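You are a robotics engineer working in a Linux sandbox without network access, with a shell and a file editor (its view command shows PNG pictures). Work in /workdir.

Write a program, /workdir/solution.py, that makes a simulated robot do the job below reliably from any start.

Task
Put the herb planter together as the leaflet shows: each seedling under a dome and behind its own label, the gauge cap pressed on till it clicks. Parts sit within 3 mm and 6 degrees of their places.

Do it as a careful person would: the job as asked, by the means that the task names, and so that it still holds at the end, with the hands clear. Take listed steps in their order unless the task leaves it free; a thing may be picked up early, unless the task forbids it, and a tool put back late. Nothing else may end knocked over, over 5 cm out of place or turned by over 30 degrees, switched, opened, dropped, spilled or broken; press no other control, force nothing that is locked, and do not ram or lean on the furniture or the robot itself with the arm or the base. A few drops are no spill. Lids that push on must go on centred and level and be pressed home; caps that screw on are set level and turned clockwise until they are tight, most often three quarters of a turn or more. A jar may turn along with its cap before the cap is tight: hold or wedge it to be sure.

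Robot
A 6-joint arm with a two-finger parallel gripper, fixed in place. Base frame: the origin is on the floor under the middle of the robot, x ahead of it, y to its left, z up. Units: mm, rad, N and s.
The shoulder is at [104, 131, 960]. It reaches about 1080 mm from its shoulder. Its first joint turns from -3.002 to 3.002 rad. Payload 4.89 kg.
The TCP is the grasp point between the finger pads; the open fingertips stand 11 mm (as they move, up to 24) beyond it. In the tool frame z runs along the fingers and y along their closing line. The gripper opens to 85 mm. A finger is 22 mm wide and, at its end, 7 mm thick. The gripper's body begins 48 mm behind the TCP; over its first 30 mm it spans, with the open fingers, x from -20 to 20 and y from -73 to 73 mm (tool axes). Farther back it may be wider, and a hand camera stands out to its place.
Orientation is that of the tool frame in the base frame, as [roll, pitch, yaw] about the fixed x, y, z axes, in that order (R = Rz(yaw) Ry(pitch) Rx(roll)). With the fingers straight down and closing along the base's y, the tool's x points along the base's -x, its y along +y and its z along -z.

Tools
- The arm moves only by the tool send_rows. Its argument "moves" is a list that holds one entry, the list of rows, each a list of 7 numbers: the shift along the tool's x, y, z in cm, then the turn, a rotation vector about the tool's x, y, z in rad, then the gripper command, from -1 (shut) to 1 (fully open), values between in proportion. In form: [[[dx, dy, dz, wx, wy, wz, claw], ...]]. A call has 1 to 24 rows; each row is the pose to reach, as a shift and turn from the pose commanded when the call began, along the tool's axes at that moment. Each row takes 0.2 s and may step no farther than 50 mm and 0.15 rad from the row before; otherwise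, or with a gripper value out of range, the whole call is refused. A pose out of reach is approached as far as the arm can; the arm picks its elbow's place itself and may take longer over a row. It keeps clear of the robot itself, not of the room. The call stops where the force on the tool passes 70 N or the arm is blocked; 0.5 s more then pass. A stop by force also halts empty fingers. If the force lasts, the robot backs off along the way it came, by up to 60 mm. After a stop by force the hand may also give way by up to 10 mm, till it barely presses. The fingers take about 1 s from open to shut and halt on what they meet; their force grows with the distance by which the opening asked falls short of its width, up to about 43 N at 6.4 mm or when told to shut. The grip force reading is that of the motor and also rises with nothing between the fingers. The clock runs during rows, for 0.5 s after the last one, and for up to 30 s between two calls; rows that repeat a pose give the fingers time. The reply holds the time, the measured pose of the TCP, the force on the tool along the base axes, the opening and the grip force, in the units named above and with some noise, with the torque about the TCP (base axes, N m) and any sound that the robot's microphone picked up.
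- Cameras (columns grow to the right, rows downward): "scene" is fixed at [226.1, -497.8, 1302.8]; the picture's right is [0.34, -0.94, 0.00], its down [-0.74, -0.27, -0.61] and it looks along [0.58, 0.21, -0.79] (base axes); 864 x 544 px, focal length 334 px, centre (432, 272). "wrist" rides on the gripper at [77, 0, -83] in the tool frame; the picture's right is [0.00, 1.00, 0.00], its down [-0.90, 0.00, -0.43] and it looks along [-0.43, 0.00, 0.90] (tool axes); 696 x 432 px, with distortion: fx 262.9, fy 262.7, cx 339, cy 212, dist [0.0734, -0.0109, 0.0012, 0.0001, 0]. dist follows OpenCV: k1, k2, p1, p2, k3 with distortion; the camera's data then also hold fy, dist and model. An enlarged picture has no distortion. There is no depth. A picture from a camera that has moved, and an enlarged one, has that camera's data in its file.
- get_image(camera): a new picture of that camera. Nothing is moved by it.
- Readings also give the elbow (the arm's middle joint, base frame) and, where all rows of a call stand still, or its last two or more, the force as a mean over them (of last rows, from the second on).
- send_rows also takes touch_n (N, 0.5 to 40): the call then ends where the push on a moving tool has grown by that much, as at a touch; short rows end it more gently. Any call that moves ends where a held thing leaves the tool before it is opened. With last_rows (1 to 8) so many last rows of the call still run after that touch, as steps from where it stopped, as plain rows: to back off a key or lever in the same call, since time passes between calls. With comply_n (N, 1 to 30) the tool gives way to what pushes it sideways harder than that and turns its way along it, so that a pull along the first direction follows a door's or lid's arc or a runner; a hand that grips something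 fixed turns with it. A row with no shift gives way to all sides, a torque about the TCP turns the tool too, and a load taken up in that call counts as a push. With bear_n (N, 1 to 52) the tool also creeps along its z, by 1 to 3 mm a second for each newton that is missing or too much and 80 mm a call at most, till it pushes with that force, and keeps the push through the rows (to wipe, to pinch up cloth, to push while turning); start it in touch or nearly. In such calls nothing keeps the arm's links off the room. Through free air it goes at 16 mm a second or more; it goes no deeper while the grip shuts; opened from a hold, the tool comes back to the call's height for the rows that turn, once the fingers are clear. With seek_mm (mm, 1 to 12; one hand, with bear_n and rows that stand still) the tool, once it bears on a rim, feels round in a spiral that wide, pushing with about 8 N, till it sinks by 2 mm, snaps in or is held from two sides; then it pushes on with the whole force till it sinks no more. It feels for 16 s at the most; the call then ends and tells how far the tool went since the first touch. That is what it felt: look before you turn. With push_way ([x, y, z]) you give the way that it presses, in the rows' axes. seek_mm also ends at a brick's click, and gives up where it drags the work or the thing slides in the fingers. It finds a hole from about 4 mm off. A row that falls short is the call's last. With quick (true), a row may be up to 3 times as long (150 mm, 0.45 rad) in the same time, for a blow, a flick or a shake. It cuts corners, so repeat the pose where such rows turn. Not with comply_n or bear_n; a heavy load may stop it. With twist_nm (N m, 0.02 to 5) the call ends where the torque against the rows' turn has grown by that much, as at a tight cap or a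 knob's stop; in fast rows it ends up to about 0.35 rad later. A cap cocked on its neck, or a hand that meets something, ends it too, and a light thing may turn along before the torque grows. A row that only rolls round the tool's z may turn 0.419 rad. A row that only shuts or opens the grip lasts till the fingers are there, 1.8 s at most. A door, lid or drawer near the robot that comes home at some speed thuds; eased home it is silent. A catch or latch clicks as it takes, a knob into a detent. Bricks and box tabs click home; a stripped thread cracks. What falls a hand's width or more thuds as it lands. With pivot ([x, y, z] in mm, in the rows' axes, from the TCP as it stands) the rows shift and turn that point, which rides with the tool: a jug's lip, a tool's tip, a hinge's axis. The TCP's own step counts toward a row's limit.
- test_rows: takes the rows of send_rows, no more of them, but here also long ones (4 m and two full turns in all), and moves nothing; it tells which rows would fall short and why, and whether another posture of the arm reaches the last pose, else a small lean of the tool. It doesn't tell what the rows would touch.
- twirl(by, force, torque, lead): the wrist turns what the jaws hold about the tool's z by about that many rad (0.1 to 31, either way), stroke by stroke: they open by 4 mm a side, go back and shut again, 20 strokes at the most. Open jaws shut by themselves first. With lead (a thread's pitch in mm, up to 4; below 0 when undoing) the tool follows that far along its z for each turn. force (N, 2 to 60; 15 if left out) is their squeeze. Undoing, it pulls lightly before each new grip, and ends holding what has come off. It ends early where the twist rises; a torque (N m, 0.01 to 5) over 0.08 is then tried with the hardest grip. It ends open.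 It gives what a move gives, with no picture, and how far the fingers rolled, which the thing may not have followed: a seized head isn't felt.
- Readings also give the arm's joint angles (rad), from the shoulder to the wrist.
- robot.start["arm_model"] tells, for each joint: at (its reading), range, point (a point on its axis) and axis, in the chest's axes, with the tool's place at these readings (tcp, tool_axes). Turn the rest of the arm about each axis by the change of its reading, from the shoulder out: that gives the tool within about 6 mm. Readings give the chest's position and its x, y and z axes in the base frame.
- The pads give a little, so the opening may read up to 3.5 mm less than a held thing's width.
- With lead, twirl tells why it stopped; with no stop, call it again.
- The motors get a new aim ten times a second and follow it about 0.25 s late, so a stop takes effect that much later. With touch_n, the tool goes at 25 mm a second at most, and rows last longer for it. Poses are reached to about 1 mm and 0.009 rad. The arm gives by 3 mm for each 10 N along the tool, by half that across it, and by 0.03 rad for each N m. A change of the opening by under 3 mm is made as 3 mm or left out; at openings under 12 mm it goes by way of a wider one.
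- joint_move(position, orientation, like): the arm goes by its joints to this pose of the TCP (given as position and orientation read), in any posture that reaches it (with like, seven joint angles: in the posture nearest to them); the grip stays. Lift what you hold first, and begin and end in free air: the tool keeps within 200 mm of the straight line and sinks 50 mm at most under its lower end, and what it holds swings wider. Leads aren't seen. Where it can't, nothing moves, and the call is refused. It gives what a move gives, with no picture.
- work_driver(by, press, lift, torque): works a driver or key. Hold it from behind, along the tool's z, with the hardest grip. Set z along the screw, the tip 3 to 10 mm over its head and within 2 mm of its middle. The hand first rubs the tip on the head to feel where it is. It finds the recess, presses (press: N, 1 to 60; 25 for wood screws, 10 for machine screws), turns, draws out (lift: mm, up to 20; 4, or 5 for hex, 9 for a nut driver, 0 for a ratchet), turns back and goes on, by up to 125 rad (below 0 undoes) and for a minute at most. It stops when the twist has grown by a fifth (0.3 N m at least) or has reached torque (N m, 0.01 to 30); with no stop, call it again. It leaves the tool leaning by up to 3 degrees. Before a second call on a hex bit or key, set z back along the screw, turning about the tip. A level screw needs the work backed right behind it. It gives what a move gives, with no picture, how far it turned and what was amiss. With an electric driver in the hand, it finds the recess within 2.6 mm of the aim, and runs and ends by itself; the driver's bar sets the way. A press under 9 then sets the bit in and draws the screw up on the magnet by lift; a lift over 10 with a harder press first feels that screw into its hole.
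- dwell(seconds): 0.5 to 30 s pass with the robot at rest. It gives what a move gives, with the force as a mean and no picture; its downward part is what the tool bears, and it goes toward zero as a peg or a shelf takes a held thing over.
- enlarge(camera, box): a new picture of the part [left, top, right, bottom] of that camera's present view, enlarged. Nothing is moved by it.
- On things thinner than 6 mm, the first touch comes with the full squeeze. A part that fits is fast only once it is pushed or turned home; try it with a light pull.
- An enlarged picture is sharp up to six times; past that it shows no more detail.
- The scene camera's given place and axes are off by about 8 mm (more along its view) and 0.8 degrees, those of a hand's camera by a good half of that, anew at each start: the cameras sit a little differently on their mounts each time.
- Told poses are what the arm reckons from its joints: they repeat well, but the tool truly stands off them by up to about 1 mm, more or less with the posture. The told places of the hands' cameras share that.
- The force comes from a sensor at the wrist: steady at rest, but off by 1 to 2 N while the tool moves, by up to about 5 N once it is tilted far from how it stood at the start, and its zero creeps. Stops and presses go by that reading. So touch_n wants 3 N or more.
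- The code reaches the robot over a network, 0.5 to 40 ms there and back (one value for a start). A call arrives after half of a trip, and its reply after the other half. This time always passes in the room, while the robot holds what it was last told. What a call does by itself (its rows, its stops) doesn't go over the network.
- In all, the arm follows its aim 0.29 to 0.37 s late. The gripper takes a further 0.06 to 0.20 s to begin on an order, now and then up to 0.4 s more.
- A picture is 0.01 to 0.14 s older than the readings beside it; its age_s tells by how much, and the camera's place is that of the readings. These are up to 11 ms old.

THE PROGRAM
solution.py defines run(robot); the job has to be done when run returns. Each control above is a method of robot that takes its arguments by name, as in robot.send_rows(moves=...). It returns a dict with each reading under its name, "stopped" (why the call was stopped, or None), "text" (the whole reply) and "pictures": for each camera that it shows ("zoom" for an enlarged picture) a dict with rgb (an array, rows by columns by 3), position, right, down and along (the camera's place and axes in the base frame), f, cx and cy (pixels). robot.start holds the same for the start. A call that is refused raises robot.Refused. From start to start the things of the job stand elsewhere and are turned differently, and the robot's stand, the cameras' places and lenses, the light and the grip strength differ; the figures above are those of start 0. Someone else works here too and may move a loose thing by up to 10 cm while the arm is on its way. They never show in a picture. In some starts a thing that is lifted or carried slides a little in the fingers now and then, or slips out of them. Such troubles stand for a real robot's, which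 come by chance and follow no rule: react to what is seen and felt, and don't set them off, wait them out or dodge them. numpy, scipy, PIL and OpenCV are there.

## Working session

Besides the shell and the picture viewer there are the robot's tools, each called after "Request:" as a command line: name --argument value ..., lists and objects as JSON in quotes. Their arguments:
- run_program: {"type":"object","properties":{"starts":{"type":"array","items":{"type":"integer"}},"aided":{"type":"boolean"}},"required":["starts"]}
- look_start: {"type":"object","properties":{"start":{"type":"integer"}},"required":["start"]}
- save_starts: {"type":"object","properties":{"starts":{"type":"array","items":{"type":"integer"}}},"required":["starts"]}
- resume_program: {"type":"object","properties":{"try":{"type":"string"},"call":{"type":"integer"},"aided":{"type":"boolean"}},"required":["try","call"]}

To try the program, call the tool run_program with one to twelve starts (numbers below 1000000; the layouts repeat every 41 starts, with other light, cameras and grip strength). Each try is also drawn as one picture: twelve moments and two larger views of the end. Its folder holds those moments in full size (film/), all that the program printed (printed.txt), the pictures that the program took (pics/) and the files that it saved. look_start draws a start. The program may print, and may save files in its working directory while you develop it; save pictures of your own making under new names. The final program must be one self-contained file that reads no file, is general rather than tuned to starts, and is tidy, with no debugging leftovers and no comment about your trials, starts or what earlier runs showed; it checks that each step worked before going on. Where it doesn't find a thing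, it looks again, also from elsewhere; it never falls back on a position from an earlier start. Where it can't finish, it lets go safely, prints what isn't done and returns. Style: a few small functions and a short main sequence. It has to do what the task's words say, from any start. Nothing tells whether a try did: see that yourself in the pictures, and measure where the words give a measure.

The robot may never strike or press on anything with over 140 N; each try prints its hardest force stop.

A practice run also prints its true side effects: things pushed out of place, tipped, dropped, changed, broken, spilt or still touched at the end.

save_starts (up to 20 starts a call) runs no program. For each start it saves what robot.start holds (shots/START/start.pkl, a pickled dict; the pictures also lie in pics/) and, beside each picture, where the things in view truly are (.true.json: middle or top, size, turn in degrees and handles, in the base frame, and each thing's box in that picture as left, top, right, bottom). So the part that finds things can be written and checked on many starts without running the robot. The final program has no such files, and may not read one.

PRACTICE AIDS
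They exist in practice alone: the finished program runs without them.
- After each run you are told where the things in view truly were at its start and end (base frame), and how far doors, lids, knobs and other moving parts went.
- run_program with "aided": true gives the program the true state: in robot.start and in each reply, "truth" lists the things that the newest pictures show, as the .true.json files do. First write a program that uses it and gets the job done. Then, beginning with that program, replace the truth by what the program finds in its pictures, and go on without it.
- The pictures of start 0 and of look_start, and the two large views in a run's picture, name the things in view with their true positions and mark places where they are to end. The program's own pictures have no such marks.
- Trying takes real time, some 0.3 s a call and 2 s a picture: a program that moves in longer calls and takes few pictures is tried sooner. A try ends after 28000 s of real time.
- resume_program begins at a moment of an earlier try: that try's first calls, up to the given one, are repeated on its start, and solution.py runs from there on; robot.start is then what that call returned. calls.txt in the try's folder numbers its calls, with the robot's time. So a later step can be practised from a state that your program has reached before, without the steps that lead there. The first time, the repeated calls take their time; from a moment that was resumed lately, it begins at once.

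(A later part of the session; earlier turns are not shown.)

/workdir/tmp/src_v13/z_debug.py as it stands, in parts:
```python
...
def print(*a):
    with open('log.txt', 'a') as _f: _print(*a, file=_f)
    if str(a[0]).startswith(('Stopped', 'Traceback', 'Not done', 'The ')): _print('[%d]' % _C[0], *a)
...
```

```bash
cd /workdir && sed -n 1,14p runs/079_start230/log.txt | cut -c1-160; cp -r src tmp/src_v14; sh build.sh final && wc solution.py && awk 'length>120' solution.py; grep -n -i "truth\|open(\|debug\|start [0-9]\|trial" solution.py; cat src/b_shapes.py
```

```text
PLACE gauge cap call 230 t 406.0
   track gauge cap [ 391.9 -413.4  753. ]  moved [-0.2  0.2  0. ] m0.54 #1  ERR [0.  1.1] 19.0 tilt 94
   track gauge cap [ 392.2 -413.1  753. ]  moved [0.3 0.2 0. ] m0.50 #2  ERR [0.3 1.3] 19.0 tilt 94
   tilt -60 roll 0.68 w 20.4 f 32.5
  INSERT call 239
   hold foot(tool)  [-0.2  0.  -0.3] turn [ 0.   0.6 -0.3] m0.58 w 20.4 #3  ERR [-0.5  0.7] -0.2 tilt 1
   track gauge tube [ 529.3 -441.4  746. ]  moved [-0.2 -0.   0. ] m0.31 #4  ERR [-0.6  0.7] 0.0 tilt 0
      [245] stop: row 19: touch as was asked; the commande [ 512.4 -429.1  868. ] [5.8, 0.3, 0.2] 20.4
      [248] stop: row 4: touch as was asked; the commanded [ 512.  -429.7  862. ] [5.5, 1.0, -0.8] 20.4
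   in at [-0.2 -0.4  0.2] seat [ 529.3 -441.4  827. ] [5.5, 1.0, -0.8]
   track gauge cap [ 529.3 -441.3  827. ]  moved [-0.   0.1  0. ] m0.30 #5  ERR [ 0.3 -0.3] -0.0 tilt 3
   GAUGE [-0.5 -2.6  0.1] tilt 3.4 m0.60 ERR [-0.5  0.5] 0.2 tilt 3 | tube ERR [-1.1  1.3] 0.0 tilt 3 call 259
  STRAIGHTEN gauge cap [-1.5  2.1  0.1] tilt 3.4 ERR [-0.5  0.5] 0.2 tilt 3 call 259
   GAUGE [ 0.1 -2.5  0.1] tilt 3.2 m0.61 ERR [-0.8  1. ] 0.1 tilt 3 | tube ERR [-1.1  2.3] 0.0 tilt 3 call 279
 1602  9787 77815 solution.py


# ---------------------------------------------------------------- shapes

def ring(z, radius, x=0.0, y=0.0):
    """A level circle as an array of (point, direction) pairs."""
    angle = np.linspace(0, 2 * np.pi, int(20 + radius), endpoint=False)[:, None]
    out = np.cos(angle) * X + np.sin(angle) * Y
    return np.stack([(x, y, z) + radius * out, np.cross(Z, out)], axis=1)


def line(start, end):
    way = np.subtract(end, start)
    count = int(2.2 * np.sqrt(norm(way)))
    points = start + way * (np.arange(count)[:, None] + 0.5) / count
    return np.stack([points, np.tile(unit(way), (count, 1))], axis=1)


def loop(*corners):
    return np.vstack([line(a, b) for a, b in zip(corners, corners[1:] + corners[:1])])


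def rectangle(x0, x1, y0, y1, z):
    return loop((x0, y0, z), (x1, y0, z), (x1, y1, z), (x0, y1, z))


def signed_distance(excess):
    return norm(np.maximum(excess, 0), axis=0) + np.minimum(np.max(excess, axis=0), 0)


@dataclass
class Cone:
    z0: float
    r0: float
    z1: float
    r1: float
    colour: str = ""
    bore: float = -1e3
    outlined: bool = True

    def __post_init__(self):
        radius = max(self.r0, self.r1)
        self.low, self.high = (-radius, -radius, self.z0), (radius, radius, self.z1)

    def distance(self, points):
        r, z = np.hypot(points[..., 0], points[..., 1]), points[..., 2]
        radius = np.interp(z, (self.z0, self.z1), (self.r0, self.r1))
        return signed_distance(np.stack([np.maximum(r - radius, self.bore - r), np.maximum(self.z0 - z, z - self.z1)]))

    def skin(self):
        shares = np.linspace(0.15, 0.85, 2 + int((self.z1 - self.z0) / 15))
        rings = [ring(self.z0 + t * (self.z1 - self.z0), self.r0 + t * (self.r1 - self.r0)) for t in shares]
        rings += [ring(z, (max(self.bore, 0) + r) / 2) for z, r in ((self.z0, self.r0), (self.z1, self.r1))]
        return np.vstack(rings)[::2, 0]

    def outline(self, eye):
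        """The two straight edges that show from the eye."""
        radius = self.r0 + (self.r1 - self.r0) * (eye[2] - self.z0) / (self.z1 - self.z0)
        if not self.outlined or abs(radius) > 0.8 * norm(eye[:2]):
            return []
        sides = [spin(heading(eye) + sign * np.arccos(radius / norm(eye[:2])))[:3, 0] for sign in (1, -1)]
        return [line(self.r0 * side + self.z0 * Z, self.r1 * side + self.z1 * Z) for side in sides]


@dataclass
class Box:
    low: tuple
    high: tuple
    colour: str = ""

    def distance(self, points):
        return signed_distance(np.moveaxis(np.maximum(self.low - points, points - self.high), -1, 0))

    def skin(self):
        faces = []
        for axis in range(3):
            marks = [np.linspace(a, b, 2 * int(np.sqrt(b - a) / 1.7) + 3)[1::2] for a, b in zip(self.low, self.high)]
            marks[axis] = self.low[axis], self.high[axis]
            faces += product(*marks)
        return np.array(faces, float)

    def corners(self):
        return np.array(list(product(*zip(self.low, self.high))), float)

    def outline(self, eye):
        return []


@dataclass
class Grip:
    """A way to hold a part: from `foot` upward (or `across`) over `length`, where it is `width` thick.

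    The hand comes `wide` open, leaning by one of the `tilts` and turned by one of the `turns`, with
    the pads at most `deepest` past the part's axis. It feels its way `sink` further down and goes
    through the `closing` openings. The part may `sway` between the pads by about that angle, and a
    `soft` one is held so lightly that the fingers cannot feel it. A grip of higher `cost` is a second choice.
    """
    foot: tuple
    length: float
    width: float
    wide: float
    closing: tuple = (0,)
    slack: float = 8
    tilts: range = range(0, 91, 5)
    turns: range = range(0, 360, 10)
    deepest: float = np.inf
    sink: float = 0
    sway: float = 0.03
    soft: bool = False
    cost: float = 0
    across: float = 0

    def holds(self, reading):
        firm = reading["finger_force"] > 1.5 and 0.5 * self.width < reading["gripper_width"] < self.width + 3.5
        return firm or self.soft


@dataclass(eq=False)
class Shape:
    """A kind of thing: the poses it `rests` in as laid out, and those it `falls` into.

    Its colour covers the share `cover` of its coloured solids.
    """
    name: str
    colour: str
    solids: list
    edges: list = ()
    rests: list = ()
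    grips: list = ()
    holder: "Shape" = None
    falls: list = ()
    cover: float = 1

    def __post_init__(self):
        self.round = isinstance(self.solids[0], Cone)
        self.skin = np.vstack([solid.skin() for solid in self.solids])
        self.hull = np.vstack([self.skin] + [solid.corners() for solid in self.solids if isinstance(solid, Box)])
        self.paint = np.vstack([solid.skin() for solid in self.solids if solid.colour == self.colour])
        self.middle = (self.skin.min(axis=0) + self.skin.max(axis=0)) / 2
        self.size = norm(self.skin - self.middle, axis=1).max()


@dataclass(eq=False)
class Thing:
    shape: Shape
    pose: np.ndarray
    match: float = 0

    @property
    def middle(self):
        return apply(self.pose, self.shape.middle)

    @property
    def upright(self):
        return self.pose[2, 2] > 0.8

    @property
    def in_holder(self):
        return self.shape.holder and self.upright and abs(self.pose[2, 3] - self.shape.rests[0][2, 3]) < 3

    def distance(self, points):
        local = apply(inv(self.pose), points)
        return np.min([solid.distance(local) for solid in self.shape.solids], axis=0)


TABLE = 740.0
SPARE = 1000
FLIP = frame(turn=np.pi * X)
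POT_XS, POT_PITCH, HOLE_Y, GAUGE_X, SLOT_Y = (-104, -32, 40), 72, 14, 108, -37


def standing(height=0):
    return frame((TABLE + height) * Z)


def lying(z0, r0, z1, r1):
    """The pose in which two rings of a round part lie on the table, its top toward +x."""
    slope = np.arctan2(r1 - r0, z1 - z0)
    return frame((TABLE + r0 * np.cos(slope) - z0 * np.sin(slope)) * Z, (np.pi / 2 - slope) * Y)


def gentle_grip(squeeze, tilts, sway):
    """Closes on a seedling in the hand's smallest steps, then stays still for the fingers to settle."""
    closing = squeeze + 6.2, squeeze + 3.1, *[squeeze] * 4
    return Grip((0, 0, 45), 15, 31, 50, closing, slack=11, tilts=tilts, sway=sway, soft=True)


def seedling(name, colour, crown):
    """A root plug under a crown. Upright pads meet a broad crown before they meet the plug."""
    grips = [gentle_grip(31.7 if crown.r0 > 10 else 30.3, range(0, 26, 5), 0), gentle_grip(30.3, range(30, 91, 5), 0.1)]
    return Shape(name, colour, [Cone(0, 11.5, 59.5, 16.1), crown], [ring(59.5, 16.1), ring(0, 11.5)],
                 [standing(5)], grips, PLUG_SOCKET, falls=[lying(0, 11.5, 59.5, 16.1)], cover=0.5)


def label(name, colour):
    """A plate on a stem, lettered on both faces. It is held by its faces or, lying flat, by its edges."""
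    edges = [loop((-23, y, 24), (23, y, 24), (23, y, 48), (-23, y, 48)) for y in (-1.5, 1.5)]
    edges += [line((x, y, 4), (x, y, 24)) for x, y in product((-6, 6), (-1.5, 1.5))]
    edges += [line((side * x, -1.5, z), (side * x, 1.5, z))
              for side in (1, -1) for x, z in ((6, 0), (23, 24), (23, 48))]
    by_edges = dict(tilts=range(50, 91, 5), turns=range(90, 360, 180), deepest=-0.5, sink=2.5)
    grips = [Grip((0, 0, 30), 18, 2.7, 22, slack=11, turns=range(0, 360, 180)),
             Grip((0, 0, 20), 30, 46, 56, **by_edges),
             Grip((0, 0, 0), 22, 12, 21, cost=SPARE, **by_edges),
             *(Grip((7.5 * side, 0, 36), 22, 24, 33, cost=SPARE, across=side, **by_edges) for side in (1, -1))]
    return Shape(name, colour, [Box((-23, -1.5, 24), (23, 1.5, 48), colour), Box((-6, -1.5, 0), (6, 1.5, 24), colour)],
                 edges, [standing(10)], grips, LABEL_SOCKET,
                 falls=[standing(1.5) @ frame(turn=90 * DEG * Y) @ spin(90 * DEG)])


PLUG_CORE = Cone(10, 6, 50, 10).skin()
PLUG_SOCKET = Shape("socket", "", [Cone(0, 18.7, 22.3, 18.7, bore=15.6)],
                    [ring(22.3, 15.6), ring(22.3, 18.7), ring(0, 19)])
GAUGE_SOCKET = Shape("socket", "", [Cone(-1, 11, 23, 11)])
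LABEL_SOCKET = Shape("socket", "", [Box((-8, -3, -1), (8, 3, 17))])
TRAY = Shape("tray", "clear", [Box((-105, -29, 0), (105, 29, 5), "clear")]
             + [Box((x - 17, -17, 5), (x + 17, 17, 27), "clear") for x in (-72, 0, 72)])
BOARD = Shape("board", "clear", [Box((-115, -15, 0), (115, 75, 8), "clear"), Box((-107, -6, 10), (107, 6, 24), "clear")]
              + [Box((x - r, 56 - r, 10), (x + r, 56 + r, 34), "clear") for x, r in ((-40, 14), (40, 10))])
TROUGH = Shape("trough", "sage",
               [Box((-150, -60, 0), (150, 60, 6), "sage")]
               + [Box((-150, y, 6), (150, y + 4, 69.2), "sage") for y in (-60, 56)]
               + [Box((x, -60, 6), (x + 4, 60, 69.2), "sage") for x in (-150, 146)],
               [rectangle(-150, 150, -60, 60, 69.2), rectangle(-146, 146, -56, 56, 69.2)],
               [standing()])
DECK = Shape("deck", "white",
             [Box((-143, -53, 0), (143, 53, 5), "white"), Box((-133.7, -44, 5), (69.7, -30, 20), "white")],
             [rectangle(-143, 143, -53, 53, 5), ring(5, 10.65, GAUGE_X, HOLE_Y)]
             + [ring(5, 21.2, x, HOLE_Y) for x in POT_XS]
             + [rectangle(x - 6.85, x + 6.85, SLOT_Y - 1.8, SLOT_Y + 1.8, 20) for x in POT_XS],
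             [standing()],
             [Grip((-5, SLOT_Y, 8), 12, 14.1, 34, slack=5, tilts=range(0, 41, 5), turns=range(0, 360, 180)),
              Grip((4, HOLE_Y, 1), 9, 35.8, 56, tilts=range(0, 41, 5), turns=range(90, 360, 180), cost=300)],
             falls=[standing(53 * np.sin(lean)) @ frame(turn=side * lean * X)
                    for lean in (0.5, 0.95) for side in (1, -1)])
LEAFLET = Shape("leaflet", "paper",
                [Box((-210, 0, 0), (210, 3, 305), "paper"), Box((-210, 3, 50), (210, 90, 200), "clear")],
                [line((-210, 0, 0), (210, 0, 0))] + [line((x, 0, 0), (x, 0, 200)) for x in (-210, 210)],
                [frame((TABLE + 3) * Z, -30 * DEG * X)])
POT = Shape("pot", "clay",
            [Cone(0, 16, 46.6, 20.5, "clay"), Cone(46.6, 26.85, 50, 26.85, "clay", 17.35, outlined=False),
             Cone(46.6, 26.85, 57.9, 26.9, "clay", 24.9)],
            [ring(57.9, 26.9), ring(57.9, 25.3), ring(46.6, 26.85), ring(50, 17.35), ring(0, 16)],
            [standing()],
            [Grip((0, 0, 46), 11, 52, 72, closing=(48,), slack=6),
             Grip((0, 0, 46), 11, 52, 61, closing=(48,), slack=6, turns=range(0, 360, 5), deepest=3, cost=300),
             Grip((0, 0, 20), 22, 37.5, 54, closing=(34,), cost=SPARE)],
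            falls=[lying(0, 16, 46.6, 26.85), standing(58) @ FLIP])
SEEDLINGS = [seedling("basil seedling", "leaf", Cone(72, 14, 88, 8, "leaf", outlined=False)),
             seedling("purple basil seedling", "purple", Cone(72, 14, 88, 8, "purple", outlined=False)),
             seedling("chive seedling", "blade", Cone(62, 5, 94, 9, "blade", outlined=False))]
TUBE = Shape("gauge tube", "blue", [Cone(0, 7, 4, 10, "blue"), Cone(4, 10, 88, 10, "blue", 6.5)],
             [ring(88, 10), ring(88, 8), ring(0, 7)],
             [standing(10)],
             [Grip((0, 0, 64), 24, 19.5, 40)] + [Grip((0, 0, z), 24, 19.5, 29, cost=SPARE) for z in (4, 34, 64)],
             GAUGE_SOCKET, falls=[lying(0, 10, 88, 10)])
FLOAT = Shape("gauge float", "red", [Cone(0, 5.5, 30, 5.5), Cone(30, 2, 90.7, 2), Cone(90.7, 5.5, 105.2, 5.5, "red")],
              [ring(105.2, 5.5), ring(90.7, 5.5), ring(30, 5.5)],
              [standing(10)],
              [Grip((0, 0, 89), 17, 10.8, 32, deepest=3.5)]
              + [Grip((0, 0, z), 22, width, width + 9, deepest=3.5, cost=SPARE)
                 for z, width in ((0, 10.8), (49, 3.8), (88, 10.8))],
              GAUGE_SOCKET, falls=[lying(0, 5.5, 105, 5.5)])
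CAP = Shape("gauge cap", "blue",
            [Cone(0, 13, 10.7, 13, "blue"), Cone(10.7, 10.5, 49.7, 10.5, "clear"),
             Cone(49.7, 10.5, 53.3, 10.1, "blue", outlined=False)],
            [ring(0, 13), ring(10.7, 13), ring(49.7, 10.5), ring(53.3, 10.1)],
            [standing(), lying(0, 13, 54, 10.5)],
            [Grip((0, 0, 20), 34, 20.7, 42), Grip((0, 0, 14), 40, 20.7, 30, cost=SPARE)],
            falls=[standing(53.3) @ FLIP])
DOME = Shape("dome", "white",
             [Cone(0, 23.65, 55.6, 23.65, "clear"), Cone(55.6, 23.65, 64.6, 7.3, "clear", outlined=False),
              Cone(64.6, 7.3, 74, 7.4, "white")],
             [ring(55.6, 23.65), ring(0, 23.65), ring(64.6, 7.3), ring(74, 7.4)],
             [standing()], [Grip((0, 0, 65.5), 9.5, 15.3, 36), Grip((0, 0, 20), 30, 47, 58, closing=(44,), cost=SPARE)],
             falls=[lying(0, 23.65, 55.6, 23.65), lying(55.6, 23.65, 72.5, 7.4)])
LABELS = [label("basil label", "green"), label("purple basil label", "purple"), label("chive label", "yellow")]
```

Request:
run_program --starts '[31,32,33,34,35,36,37,38,39,40]' --aided false

```text
start 31: the program ran to its end; ended at 987 s after 560 calls; force stops 0; side effects: none; picture: runs/080_start31/film.png
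truly, at the start (base frame, mm): planter deck middle [517.0, -378.0, 750.0], turned 44.0 degrees; planter pot middle [690.0, -231.0, 769.0], turned 172.0 degrees; basil seedling middle [935.0, -287.0, 791.0], turned -124.0 degrees; basil label middle [400.0, -765.0, 774.0], turned -133.0 degrees; seedling dome middle [441.0, -570.0, 777.0], turned -151.0 degrees; planter pot middle [772.0, -143.0, 769.0], turned 27.0 degrees; purple basil seedling middle [895.0, -347.0, 791.0], turned -124.0 degrees; purple basil label middle [502.0, -655.0, 774.0], turned -133.0 degrees; seedling dome middle [383.0, -643.0, 777.0], turned -110.0 degrees; planter pot middle [789.0, -274.0, 769.0], turned -24.0 degrees; chive seedling middle [976.0, -228.0, 794.0], turned -124.0 degrees; chive label middle [451.0, -710.0, 774.0], turned -133.0 degrees; seedling dome middle [306.0, -606.0, 777.0], turned -150.0 degrees; gauge tube middle [519.0, -719.0, 794.0], turned -133.0 degrees; gauge float middle [465.0, -778.0, 803.0], turned -133.0 degrees; gauge cap middle [313.0, -499.0, 767.0], turned -163.0 degrees
truly, at the end (base frame, mm): planter deck middle [633.0, -462.0, 808.0], turned -135.0 degrees; planter pot middle [666.0, -448.0, 786.0], turned 127.0 degrees; basil seedling middle [718.0, -398.0, 807.0], turned 179.0 degrees; basil label middle [681.0, -363.0, 828.0], turned -135.0 degrees; seedling dome middle [717.0, -398.0, 844.0], turned -126.0 degrees; planter pot middle [615.0, -500.0, 786.0], turned -27.0 degrees; purple basil seedling middle [665.0, -448.0, 807.0], turned -140.0 degrees; purple basil label middle [630.0, -413.0, 828.0], turned -135.0 degrees; seedling dome middle [666.0, -448.0, 844.0], turned -85.0 degrees; planter pot middle [717.0, -398.0, 786.0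], turned -79.0 degrees; chive seedling middle [615.0, -499.0, 810.0], turned -157.0 degrees; chive label middle [579.0, -464.0, 828.0], turned -135.0 degrees; seedling dome middle [615.0, -501.0, 844.0], turned -125.0 degrees; gauge tube middle [567.0, -547.0, 790.0], turned -111.0 degrees; gauge float middle [566.0, -547.0, 804.0], turned -96.0 degrees; gauge cap middle [567.0, -547.0, 853.0], turned -89.0 degrees
Stopped short, as the basil label slipped out of the fingers.
Stopped short, as the chive label slipped out of the fingers.
The planter is put together.

start 32: the program ran to its end; ended at 894 s after 521 calls; force stops 0; side effects: none; picture: runs/080_start32/film.png
truly, at the start (base frame, mm): planter deck middle [587.0, -302.0, 750.0], turned 52.0 degrees; planter pot middle [892.0, -89.0, 769.0], turned -167.0 degrees; basil seedling middle [964.0, -213.0, 791.0], turned -131.0 degrees; basil label middle [475.0, -683.0, 774.0], turned -146.0 degrees; seedling dome middle [520.0, -530.0, 777.0], turned -147.0 degrees; planter pot middle [839.0, -193.0, 769.0], turned 80.0 degrees; purple basil seedling middle [918.0, -267.0, 791.0], turned -131.0 degrees; purple basil label middle [599.0, -599.0, 774.0], turned -146.0 degrees; seedling dome middle [454.0, -563.0, 777.0], turned -129.0 degrees; planter pot middle [731.0, -126.0, 769.0], turned 123.0 degrees; chive seedling middle [1011.0, -158.0, 794.0], turned -131.0 degrees; chive label middle [537.0, -641.0, 774.0], turned -146.0 degrees; seedling dome middle [302.0, -572.0, 777.0], turned 99.0 degrees; gauge tube middle [602.0, -665.0, 794.0], turned -146.0 degrees; gauge float middle [536.0, -710.0, 803.0], turned -146.0 degrees; gauge cap middle [405.0, -500.0, 767.0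], turned -169.0 degrees
truly, at the end (base frame, mm): planter deck middle [703.0, -391.0, 808.0], turned -135.0 degrees; planter pot middle [684.0, -430.0, 786.0], turned 127.0 degrees; basil seedling middle [786.0, -328.0, 807.0], turned -166.0 degrees; basil label middle [750.0, -291.0, 828.0], turned -135.0 degrees; seedling dome middle [787.0, -328.0, 844.0], turned -122.0 degrees; planter pot middle [787.0, -328.0, 786.0], turned 105.0 degrees; purple basil seedling middle [736.0, -379.0, 807.0], turned -138.0 degrees; purple basil label middle [699.0, -343.0, 828.0], turned -135.0 degrees; seedling dome middle [736.0, -379.0, 844.0], turned -94.0 degrees; planter pot middle [736.0, -379.0, 786.0], turned 137.0 degrees; chive seedling middle [684.0, -429.0, 810.0], turned -157.0 degrees; chive label middle [649.0, -394.0, 828.0], turned -135.0 degrees; seedling dome middle [683.0, -429.0, 844.0], turned 135.0 degrees; gauge tube middle [636.0, -478.0, 790.0], turned -135.0 degrees; gauge float middle [636.0, -478.0, 804.0], turned -135.0 degrees; gauge cap middle [636.0, -478.0, 853.0], turned -134.0 degrees
Stopped short, as the chive label slipped out of the fingers.
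The planter is put together.

start 33: the program ran to its end; ended at 638 s after 396 calls; force stops 0; side effects: none; picture: runs/080_start33/film.png
truly, at the start (base frame, mm): planter deck middle [440.0, -308.0, 750.0], turned -133.0 degrees; planter pot middle [753.0, -48.0, 769.0], turned -65.0 degrees; basil seedling middle [838.0, -185.0, 791.0], turned -109.0 degrees; basil label middle [353.0, -758.0, 774.0], turned -111.0 degrees; seedling dome middle [348.0, -489.0, 777.0], turned -144.0 degrees; planter pot middle [696.0, -156.0, 769.0], turned -40.0 degrees; purple basil seedling middle [815.0, -253.0, 791.0], turned -109.0 degrees; purple basil label middle [407.0, -618.0, 774.0], turned -111.0 degrees; seedling dome middle [309.0, -574.0, 777.0], turned -134.0 degrees; planter pot middle [643.0, -89.0, 769.0], turned -23.0 degrees; chive seedling middle [861.0, -117.0, 794.0], turned -109.0 degrees; chive label middle [380.0, -688.0, 774.0], turned -111.0 degrees; seedling dome middle [219.0, -522.0, 777.0], turned -102.0 degrees; gauge tube middle [446.0, -671.0, 794.0], turned -111.0 degrees; gauge float middle [418.0, -746.0, 803.0], turned -111.0 degrees; gauge cap middle [267.0, -404.0, 767.0], turned -107.0 degrees
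truly, at the end (base frame, mm): planter deck middle [562.0, -393.0, 808.0], turned -135.0 degrees; planter pot middle [543.0, -431.0, 786.0], turned -50.0 degrees; basil seedling middle [646.0, -330.0, 807.0], turned -97.0 degrees; basil label middle [609.0, -292.0, 828.0], turned -135.0 degrees; seedling dome middle [646.0, -331.0, 844.0], turned -119.0 degrees; planter pot middle [646.0, -330.0, 786.0], turned -11.0 degrees; purple basil seedling middle [594.0, -380.0, 807.0], turned -122.0 degrees; purple basil label middle [559.0, -344.0, 828.0], turned -135.0 degrees; seedling dome middle [594.0, -380.0, 844.0], turned -99.0 degrees; planter pot middle [594.0, -380.0, 786.0], turned 6.0 degrees; chive seedling middle [542.0, -432.0, 810.0], turned -147.0 degrees; chive label middle [508.0, -396.0, 828.0], turned -135.0 degrees; seedling dome middle [543.0, -431.0, 844.0], turned -66.0 degrees; gauge tube middle [496.0, -479.0, 790.0], turned -116.0 degrees; gauge float middle [496.0, -479.0, 804.0], turned -97.0 degrees; gauge cap middle [496.0, -479.0, 853.0], turned -111.0 degrees
The planter is put together.

start 34: the program ran to its end; ended at 761 s after 460 calls; force stops 0; side effects: none; picture: runs/080_start34/film.png
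truly, at the start (base frame, mm): planter deck middle [517.0, -187.0, 750.0], turned -89.0 degrees; planter pot middle [577.0, 290.0, 769.0], turned 149.0 degrees; basil seedling middle [744.0, 170.0, 791.0], turned -90.0 degrees; basil label middle [762.0, -523.0, 774.0], turned -90.0 degrees; seedling dome middle [632.0, -333.0, 777.0], turned -70.0 degrees; planter pot middle [516.0, 170.0, 769.0], turned -87.0 degrees; purple basil seedling middle [744.0, 98.0, 791.0], turned -90.0 degrees; purple basil label middle [762.0, -373.0, 774.0], turned -90.0 degrees; seedling dome middle [570.0, -434.0, 777.0], turned -107.0 degrees; planter pot middle [880.0, 231.0, 769.0], turned -120.0 degrees; chive seedling middle [744.0, 242.0, 794.0], turned -90.0 degrees; chive label middle [762.0, -448.0, 774.0], turned -90.0 degrees; seedling dome middle [654.0, -535.0, 777.0], turned 67.0 degrees; gauge tube middle [818.0, -408.0, 794.0], turned -90.0 degrees; gauge float middle [818.0, -488.0, 803.0], turned -90.0 degrees; gauge cap middle [485.0, -377.0, 767.0], turned -97.0 degrees
truly, at the end (base frame, mm): planter deck middle [674.0, -130.0, 808.0], turned -90.0 degrees; planter pot middle [688.0, -170.0, 786.0], turned 89.0 degrees; basil seedling middle [687.0, -24.0, 807.0], turned -128.0 degrees; basil label middle [638.0, -25.0, 828.0], turned -90.0 degrees; seedling dome middle [688.0, -25.0, 844.0], turned -40.0 degrees; planter pot middle [688.0, -25.0, 786.0], turned -126.0 degrees; purple basil seedling middle [688.0, -99.0, 807.0], turned -107.0 degrees; purple basil label middle [637.0, -97.0, 828.0], turned -90.0 degrees; seedling dome middle [688.0, -98.0, 844.0], turned -77.0 degrees; planter pot middle [688.0, -98.0, 786.0], turned -129.0 degrees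; chive seedling middle [688.0, -169.0, 810.0], turned -128.0 degrees; chive label middle [637.0, -170.0, 828.0], turned -90.0 degrees; seedling dome middle [688.0, -170.0, 844.0], turned 87.0 degrees; gauge tube middle [690.0, -239.0, 790.0], turned -78.0 degrees; gauge float middle [690.0, -238.0, 804.0], turned -77.0 degrees; gauge cap middle [689.0, -238.0, 853.0], turned -74.0 degrees
The planter is put together.

start 35: the program ran to its end; ended at 661 s after 396 calls; force stops 0; side effects: none; picture: runs/080_start35/film.png
truly, at the start (base frame, mm): planter deck middle [473.0, -182.0, 750.0], turned -135.0 degrees; planter pot middle [710.0, 36.0, 769.0], turned -44.0 degrees; basil seedling middle [954.0, -134.0, 791.0], turned -111.0 degrees; basil label middle [362.0, -587.0, 774.0], turned -129.0 degrees; seedling dome middle [454.0, -381.0, 777.0], turned -133.0 degrees; planter pot middle [884.0, 17.0, 769.0], turned 23.0 degrees; purple basil seedling middle [928.0, -201.0, 791.0], turned -111.0 degrees; purple basil label middle [456.0, -470.0, 774.0], turned -129.0 degrees; seedling dome middle [373.0, -412.0, 777.0], turned -158.0 degrees; planter pot middle [638.0, -34.0, 769.0], turned 76.0 degrees; chive seedling middle [980.0, -67.0, 794.0], turned -111.0 degrees; chive label middle [409.0, -528.0, 774.0], turned -129.0 degrees; seedling dome middle [330.0, -477.0, 777.0], turned -127.0 degrees; gauge tube middle [478.0, -532.0, 794.0], turned -129.0 degrees; gauge float middle [428.0, -595.0, 803.0], turned -129.0 degrees; gauge cap middle [348.0, -349.0, 767.0], turned -136.0 degrees
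truly, at the end (base frame, mm): planter deck middle [633.0, -250.0, 808.0], turned -135.0 degrees; planter pot middle [664.0, -238.0, 786.0], turned -39.0 degrees; basil seedling middle [717.0, -188.0, 807.0], turned -158.0 degrees; basil label middle [681.0, -151.0, 828.0], turned -135.0 degrees; seedling dome middle [717.0, -188.0, 844.0], turned -98.0 degrees; planter pot middle [613.0, -288.0, 786.0], turned -52.0 degrees; purple basil seedling middle [664.0, -239.0, 807.0], turned -125.0 degrees; purple basil label middle [630.0, -202.0, 828.0], turned -135.0 degrees; seedling dome middle [664.0, -238.0, 844.0], turned -123.0 degrees; planter pot middle [717.0, -188.0, 786.0], turned 96.0 degrees; chive seedling middle [613.0, -288.0, 810.0], turned -135.0 degrees; chive label middle [578.0, -253.0, 828.0], turned -135.0 degrees; seedling dome middle [613.0, -289.0, 844.0], turned -92.0 degrees; gauge tube middle [565.0, -336.0, 790.0], turned -114.0 degrees; gauge float middle [566.0, -337.0, 804.0], turned -104.0 degrees; gauge cap middle [565.0, -336.0, 853.0], turned -131.0 degrees
The planter is put together.

start 36: the program ran to its end; ended at 1025 s after 608 calls; force stops 0; side effects: none; picture: runs/080_start36/film.png
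truly, at the start (base frame, mm): planter deck middle [574.0, -168.0, 750.0], turned -127.0 degrees; planter pot middle [865.0, -45.0, 769.0], turned 6.0 degrees; basil seedling middle [884.0, -154.0, 791.0], turned -133.0 degrees; basil label middle [407.0, -652.0, 774.0], turned -120.0 degrees; seedling dome middle [448.0, -349.0, 777.0], turned -129.0 degrees; planter pot middle [994.0, -211.0, 769.0], turned 23.0 degrees; purple basil seedling middle [836.0, -207.0, 791.0], turned -133.0 degrees; purple basil label middle [482.0, -523.0, 774.0], turned -120.0 degrees; seedling dome middle [333.0, -367.0, 777.0], turned -105.0 degrees; planter pot middle [742.0, -50.0, 769.0], turned -31.0 degrees; chive seedling middle [933.0, -101.0, 794.0], turned -133.0 degrees; chive label middle [445.0, -588.0, 774.0], turned -120.0 degrees; seedling dome middle [287.0, -448.0, 777.0], turned -120.0 degrees; gauge tube middle [513.0, -581.0, 794.0], turned -120.0 degrees; gauge float middle [473.0, -650.0, 803.0], turned -120.0 degrees; gauge cap middle [409.0, -516.0, 752.0], turned -21.0 degrees
truly, at the end (base frame, mm): planter deck middle [632.0, -321.0, 808.0], turned -135.0 degrees; planter pot middle [615.0, -359.0, 786.0], turned -54.0 degrees; basil seedling middle [716.0, -258.0, 807.0], turned -171.0 degrees; basil label middle [681.0, -222.0, 828.0], turned -135.0 degrees; seedling dome middle [715.0, -258.0, 844.0], turned -109.0 degrees; planter pot middle [665.0, -307.0, 786.0], turned -30.0 degrees; purple basil seedling middle [666.0, -306.0, 807.0], turned -153.0 degrees; purple basil label middle [630.0, -272.0, 828.0], turned -136.0 degrees; seedling dome middle [665.0, -306.0, 844.0], turned -73.0 degrees; planter pot middle [716.0, -258.0, 786.0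], turned -17.0 degrees; chive seedling middle [615.0, -359.0, 810.0], turned -162.0 degrees; chive label middle [579.0, -323.0, 828.0], turned -136.0 degrees; seedling dome middle [615.0, -359.0, 844.0], turned -88.0 degrees; gauge tube middle [566.0, -408.0, 790.0], turned -101.0 degrees; gauge float middle [566.0, -408.0, 804.0], turned -112.0 degrees; gauge cap middle [566.0, -408.0, 853.0], turned 133.0 degrees
Stopped short, as the pot is not where it was.
The planter is put together.

start 37: the program ran to its end; ended at 667 s after 404 calls; force stops 0; side effects: none; picture: runs/080_start37/film.png
truly, at the start (base frame, mm): planter deck middle [574.0, -240.0, 750.0], turned -141.0 degrees; planter pot middle [921.0, -34.0, 769.0], turned 114.0 degrees; basil seedling middle [903.0, -190.0, 791.0], turned -133.0 degrees; basil label middle [429.0, -691.0, 774.0], turned -137.0 degrees; seedling dome middle [444.0, -469.0, 777.0], turned -155.0 degrees; planter pot middle [752.0, -27.0, 769.0], turned 111.0 degrees; purple basil seedling middle [854.0, -243.0, 791.0], turned -133.0 degrees; purple basil label middle [539.0, -589.0, 774.0], turned -137.0 degrees; seedling dome middle [485.0, -539.0, 777.0], turned 118.0 degrees; planter pot middle [805.0, -140.0, 769.0], turned -170.0 degrees; chive seedling middle [952.0, -137.0, 794.0], turned -133.0 degrees; chive label middle [484.0, -640.0, 774.0], turned -137.0 degrees; seedling dome middle [296.0, -543.0, 777.0], turned -132.0 degrees; gauge tube middle [551.0, -654.0, 794.0], turned -137.0 degrees; gauge float middle [492.0, -708.0, 803.0], turned -137.0 degrees; gauge cap middle [355.0, -422.0, 767.0], turned -98.0 degrees
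truly, at the end (base frame, mm): planter deck middle [669.0, -357.0, 808.0], turned -135.0 degrees; planter pot middle [650.0, -395.0, 786.0], turned 50.0 degrees; basil seedling middle [752.0, -293.0, 807.0], turned -158.0 degrees; basil label middle [717.0, -256.0, 828.0], turned -134.0 degrees; seedling dome middle [751.0, -293.0, 844.0], turned -130.0 degrees; planter pot middle [702.0, -345.0, 786.0], turned 37.0 degrees; purple basil seedling middle [701.0, -345.0, 807.0], turned -139.0 degrees; purple basil label middle [666.0, -307.0, 828.0], turned -134.0 degrees; seedling dome middle [702.0, -345.0, 844.0], turned 143.0 degrees; planter pot middle [751.0, -293.0, 786.0], turned -156.0 degrees; chive seedling middle [651.0, -394.0, 810.0], turned -159.0 degrees; chive label middle [615.0, -358.0, 828.0], turned -134.0 degrees; seedling dome middle [650.0, -395.0, 844.0], turned -97.0 degrees; gauge tube middle [602.0, -444.0, 790.0], turned -117.0 degrees; gauge float middle [602.0, -443.0, 804.0], turned -118.0 degrees; gauge cap middle [602.0, -444.0, 853.0], turned -102.0 degrees
The planter is put together.

start 38: the program ran to its end; ended at 665 s after 400 calls; force stops 0; side effects: none; picture: runs/080_start38/film.png
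truly, at the start (base frame, mm): planter deck middle [519.0, -120.0, 750.0], turned -92.0 degrees; planter pot middle [546.0, 96.0, 769.0], turned -92.0 degrees; basil seedling middle [668.0, 178.0, 791.0], turned -76.0 degrees; basil label middle [734.0, -514.0, 774.0], turned -83.0 degrees; seedling dome middle [646.0, -340.0, 777.0], turned -94.0 degrees; planter pot middle [506.0, 243.0, 769.0], turned 66.0 degrees; purple basil seedling middle [685.0, 108.0, 791.0], turned -76.0 degrees; purple basil label middle [716.0, -365.0, 774.0], turned -83.0 degrees; seedling dome middle [538.0, -446.0, 777.0], turned -97.0 degrees; planter pot middle [917.0, 78.0, 769.0], turned 13.0 degrees; chive seedling middle [651.0, 248.0, 794.0], turned -76.0 degrees; chive label middle [725.0, -439.0, 774.0], turned -83.0 degrees; seedling dome middle [647.0, -413.0, 777.0], turned -86.0 degrees; gauge tube middle [776.0, -393.0, 794.0], turned -83.0 degrees; gauge float middle [786.0, -472.0, 803.0], turned -83.0 degrees; gauge cap middle [565.0, -322.0, 767.0], turned -106.0 degrees
truly, at the end (base frame, mm): planter deck middle [674.0, -130.0, 808.0], turned -90.0 degrees; planter pot middle [689.0, -26.0, 786.0], turned -132.0 degrees; basil seedling middle [689.0, -26.0, 807.0], turned -67.0 degrees; basil label middle [638.0, -26.0, 828.0], turned -90.0 degrees; seedling dome middle [688.0, -27.0, 844.0], turned -64.0 degrees; planter pot middle [689.0, -170.0, 786.0], turned 15.0 degrees; purple basil seedling middle [688.0, -97.0, 807.0], turned -93.0 degrees; purple basil label middle [638.0, -98.0, 828.0], turned -89.0 degrees; seedling dome middle [689.0, -170.0, 844.0], turned -77.0 degrees; planter pot middle [688.0, -98.0, 786.0], turned -17.0 degrees; chive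 seedling middle [688.0, -170.0, 810.0], turned -114.0 degrees; chive label middle [637.0, -170.0, 828.0], turned -89.0 degrees; seedling dome middle [688.0, -98.0, 844.0], turned -56.0 degrees; gauge tube middle [689.0, -240.0, 790.0], turned -72.0 degrees; gauge float middle [688.0, -239.0, 804.0], turned -72.0 degrees; gauge cap middle [689.0, -240.0, 853.0], turned -136.0 degrees
The planter is put together.

start 39: the program ran to its end; ended at 631 s after 399 calls; force stops 0; side effects: none; picture: runs/080_start39/film.png
truly, at the start (base frame, mm): planter deck middle [582.0, -296.0, 750.0], turned -142.0 degrees; planter pot middle [760.0, -164.0, 769.0], turned 129.0 degrees; basil seedling middle [914.0, -194.0, 791.0], turned -138.0 degrees; basil label middle [480.0, -692.0, 774.0], turned -135.0 degrees; seedling dome middle [536.0, -547.0, 777.0], turned -133.0 degrees; planter pot middle [713.0, -74.0, 769.0], turned 76.0 degrees; purple basil seedling middle [861.0, -243.0, 791.0], turned -138.0 degrees; purple basil label middle [585.0, -585.0, 774.0], turned -135.0 degrees; seedling dome middle [457.0, -566.0, 777.0], turned -135.0 degrees; planter pot middle [830.0, -84.0, 769.0], turned -119.0 degrees; chive seedling middle [968.0, -146.0, 794.0], turned -138.0 degrees; chive label middle [533.0, -639.0, 774.0], turned -135.0 degrees; seedling dome middle [325.0, -563.0, 777.0], turned 95.0 degrees; gauge tube middle [601.0, -649.0, 794.0], turned -135.0 degrees; gauge float middle [545.0, -706.0, 803.0], turned -135.0 degrees; gauge cap middle [406.0, -425.0, 752.0], turned -8.0 degrees
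truly, at the end (base frame, mm): planter deck middle [703.0, -392.0, 808.0], turned -135.0 degrees; planter pot middle [787.0, -329.0, 786.0], turned 145.0 degrees; basil seedling middle [787.0, -329.0, 807.0], turned -170.0 degrees; basil label middle [751.0, -293.0, 828.0], turned -135.0 degrees; seedling dome middle [788.0, -329.0, 844.0], turned -112.0 degrees; planter pot middle [736.0, -380.0, 786.0], turned 92.0 degrees; purple basil seedling middle [736.0, -380.0, 807.0], turned -139.0 degrees; purple basil label middle [700.0, -343.0, 828.0], turned -135.0 degrees; seedling dome middle [736.0, -380.0, 844.0], turned -100.0 degrees; planter pot middle [686.0, -431.0, 786.0], turned 175.0 degrees; chive seedling middle [686.0, -430.0, 810.0], turned -172.0 degrees; chive label middle [650.0, -394.0, 828.0], turned -135.0 degrees; seedling dome middle [686.0, -432.0, 844.0], turned 129.0 degrees; gauge tube middle [637.0, -478.0, 790.0], turned -120.0 degrees; gauge float middle [637.0, -478.0, 804.0], turned -120.0 degrees; gauge cap middle [637.0, -478.0, 853.0], turned -135.0 degrees
The planter is put together.

start 40: the program ran to its end; ended at 657 s after 399 calls; force stops 0; side effects: none; picture: runs/080_start40/film.png
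truly, at the start (base frame, mm): planter deck middle [578.0, -249.0, 750.0], turned -139.0 degrees; planter pot middle [852.0, 46.0, 769.0], turned 24.0 degrees; basil seedling middle [879.0, -176.0, 791.0], turned -132.0 degrees; basil label middle [417.0, -706.0, 774.0], turned -119.0 degrees; seedling dome middle [491.0, -473.0, 777.0], turned -118.0 degrees; planter pot middle [967.0, -345.0, 769.0], turned 147.0 degrees; purple basil seedling middle [830.0, -230.0, 791.0], turned -132.0 degrees; purple basil label middle [489.0, -575.0, 774.0], turned -119.0 degrees; seedling dome middle [375.0, -502.0, 777.0], turned -150.0 degrees; planter pot middle [779.0, -85.0, 769.0], turned 50.0 degrees; chive seedling middle [927.0, -123.0, 794.0], turned -132.0 degrees; chive label middle [453.0, -640.0, 774.0], turned -119.0 degrees; seedling dome middle [344.0, -608.0, 777.0], turned -96.0 degrees; gauge tube middle [521.0, -632.0, 794.0], turned -119.0 degrees; gauge float middle [483.0, -702.0, 803.0], turned -119.0 degrees; gauge cap middle [454.0, -381.0, 767.0], turned -114.0 degrees
truly, at the end (base frame, mm): planter deck middle [668.0, -357.0, 808.0], turned -135.0 degrees; planter pot middle [650.0, -395.0, 786.0], turned -41.0 degrees; basil seedling middle [750.0, -294.0, 807.0], turned -153.0 degrees; basil label middle [716.0, -258.0, 828.0], turned -135.0 degrees; seedling dome middle [751.0, -294.0, 844.0], turned -92.0 degrees; planter pot middle [700.0, -344.0, 786.0], turned 112.0 degrees; purple basil seedling middle [701.0, -344.0, 807.0], turned -142.0 degrees; purple basil label middle [665.0, -309.0, 828.0], turned -135.0 degrees; seedling dome middle [700.0, -345.0, 844.0], turned -115.0 degrees; planter pot middle [751.0, -294.0, 786.0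], turned 65.0 degrees; chive seedling middle [650.0, -396.0, 810.0], turned -158.0 degrees; chive label middle [614.0, -360.0, 828.0], turned -134.0 degrees; seedling dome middle [649.0, -395.0, 844.0], turned -61.0 degrees; gauge tube middle [602.0, -443.0, 790.0], turned -100.0 degrees; gauge float middle [601.0, -443.0, 804.0], turned -101.0 degrees; gauge cap middle [602.0, -443.0, 853.0], turned -88.0 degrees
The planter is put together.
```

```bash
cd /workdir && ls runs/080_start31 runs/080_start31/film; cat runs/080_start31/printed.txt | cut -c1-400; ls runs/080_start31/pics | tail -4; cmp core.py solution.py && echo same
```

```text
runs/080_start31:
calls.txt
film
film.png
pics
printed.txt
solution.py

runs/080_start31/film:
00_0s.png
01_27s.png
02_99s.png
03_124s.png
04_188s.png
05_235s.png
06_326s.png
07_402s.png
08_503s.png
09_622s.png
10_854s.png
11_987s.png
Stopped short, as the basil label slipped out of the fingers.
Stopped short, as the chive label slipped out of the fingers.
The planter is put together.
606_zoom.json
606_zoom.png
608_zoom.json
608_zoom.png
same
```

View /workdir/runs/080_start31/film.png

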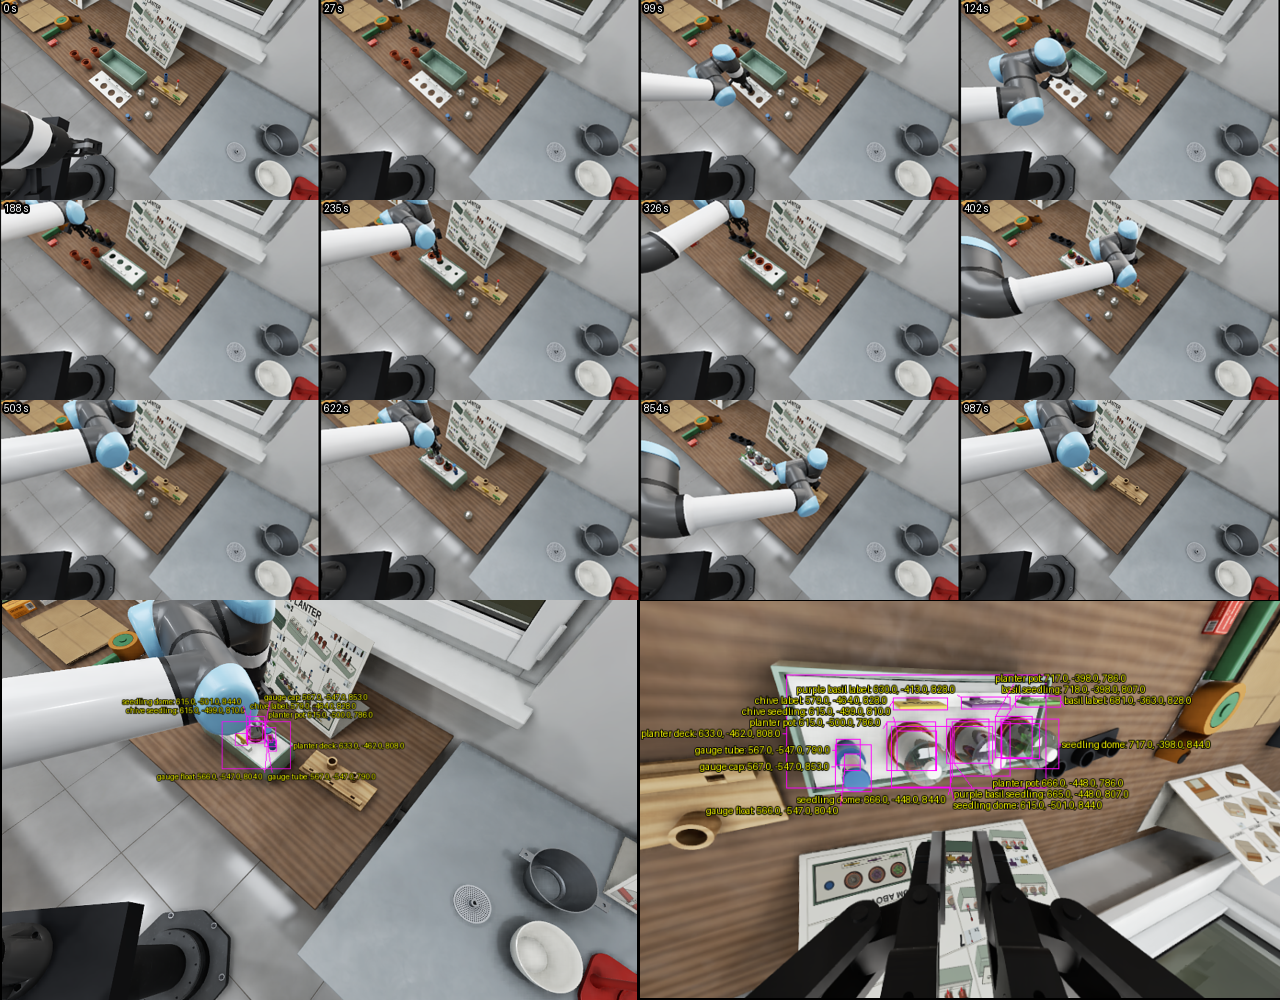

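```bash
cd /workdir && cat > tmp/final_check.py <<'EOF'
import numpy as np, glob, cv2
# start: deck(x,y,yaw); pots; seedlings (basil, purple, chive); labels (same order, with yaw); domes; tube; float; cap
D={
31:((633,-462,-135),[(666,-448),(615,-500),(717,-398)],[(718,-398),(665,-448),(615,-499)],[(681,-363,-135),(630,-413,-135),(579,-464,-135)],[(717,-398),(666,-448),(615,-501)],[(567,-547),(566,-547),(567,-547)]),
32:((703,-391,-135),[(684,-430),(787,-328),(736,-379)],[(786,-328),(736,-379),(684,-429)],[(750,-291,-135),(699,-343,-135),(649,-394,-135)],[(787,-328),(736,-379),(683,-429)],[(636,-478)]*3),
33:((562,-393,-135),[(543,-431),(646,-330),(594,-380)],[(646,-330),(594,-380),(542,-432)],[(609,-292,-135),(559,-344,-135),(508,-396,-135)],[(646,-331),(594,-380),(543,-431)],[(496,-479)]*3),
34:((674,-130,-90),[(688,-170),(688,-25),(688,-98)],[(687,-24),(688,-99),(688,-169)],[(638,-25,-90),(637,-97,-90),(637,-170,-90)],[(688,-25),(688,-98),(688,-170)],[(690,-239),(690,-238),(689,-238)]),
35:((633,-250,-135),[(664,-238),(613,-288),(717,-188)],[(717,-188),(664,-239),(613,-288)],[(681,-151,-135),(630,-202,-135),(578,-253,-135)],[(717,-188),(664,-238),(613,-289)],[(565,-336),(566,-337),(565,-336)]),
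36:((632,-321,-135),[(615,-359),(665,-307),(716,-258)],[(716,-258),(666,-306),(615,-359)],[(681,-222,-135),(630,-272,-136),(579,-323,-136)],[(715,-258),(665,-306),(615,-359)],[(566,-408)]*3),
37:((669,-357,-135),[(650,-395),(702,-345),(751,-293)],[(752,-293),(701,-345),(651,-394)],[(717,-256,-134),(666,-307,-134),(615,-358,-134)],[(751,-293),(702,-345),(650,-395)],[(602,-444),(602,-443),(602,-444)]),
38:((674,-130,-90),[(689,-26),(689,-170),(688,-98)],[(689,-26),(688,-97),(688,-170)],[(638,-26,-90),(638,-98,-89),(637,-170,-89)],[(688,-27),(689,-170),(688,-98)],[(689,-240),(688,-239),(689,-240)]),
39:((703,-392,-135),[(787,-329),(736,-380),(686,-431)],[(787,-329),(736,-380),(686,-430)],[(751,-293,-135),(700,-343,-135),(650,-394,-135)],[(788,-329),(736,-380),(686,-432)],[(637,-478)]*3),
40:((668,-357,-135),[(650,-395),(700,-344),(751,-294)],[(750,-294),(701,-344),(650,-396)],[(716,-258,-135),(665,-309,-135),(614,-360,-134)],[(751,-294),(700,-345),(649,-395)],[(602,-443),(601,-443),(602,-443)])}
XS=np.array([-104,-32,40])
for s,(d,pots,seed,lab,dome,g) in D.items():
    a=np.radians(d[2]); R=np.array([[np.cos(a),-np.sin(a)],[np.sin(a),np.cos(a)]])
    L=lambda P:(np.array(P)[:,:2]-d[:2])@R
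    S=lambda P:P[P[:,0].argsort()]
    H=np.c_[XS,[14]*3]; e=lambda P,Q:np.linalg.norm(P-Q,axis=1).max()
    print(s,'pots %.1f seedlings %.1f domes %.1f labels %.1f (yaw %d) gauge %.1f'%(e(S(L(pots)),H),e(L(seed),H),e(S(L(dome)),H),e(L(lab),np.c_[XS,[-37]*3]),max(abs(l[2]-d[2]) for l in lab),e(L(g),np.array([108,14]))))
ims=[]
for s in D:
    im=cv2.resize(cv2.imread(sorted(glob.glob(f'runs/080_start{s}/pics/*_zoom.png'))[-2]),(560,348)); cv2.putText(im,str(s),(8,28),0,1,(0,255,255),2); ims.append(im)
ims+=[0*ims[0]]*2
cv2.imwrite('tmp/ends.png',np.vstack([np.hstack(ims[k:k+3]) for k in range(0,12,3)]))
EOF
python tmp/final_check.py
```

```text
31 pots 1.4 seedlings 1.6 domes 1.4 labels 0.9 (yaw 0) gauge 1.4
32 pots 1.0 seedlings 0.9 domes 1.6 labels 1.0 (yaw 0) gauge 0.9
33 pots 0.9 seedlings 1.8 domes 1.7 labels 1.4 (yaw 0) gauge 0.5
34 pots 1.0 seedlings 2.2 domes 1.0 labels 1.4 (yaw 0) gauge 2.2
35 pots 1.7 seedlings 2.3 domes 1.8 labels 1.0 (yaw 0) gauge 1.6
36 pots 1.4 seedlings 2.7 domes 2.3 labels 1.8 (yaw 1) gauge 0.9
37 pots 1.5 seedlings 1.2 domes 1.5 labels 1.4 (yaw 1) gauge 0.9
38 pots 1.0 seedlings 1.0 domes 1.0 labels 1.0 (yaw 1) gauge 2.2
39 pots 1.6 seedlings 1.4 domes 2.3 labels 1.5 (yaw 0) gauge 0.5
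40 pots 0.8 seedlings 1.6 domes 0.9 labels 1.0 (yaw 1) gauge 0.6
```

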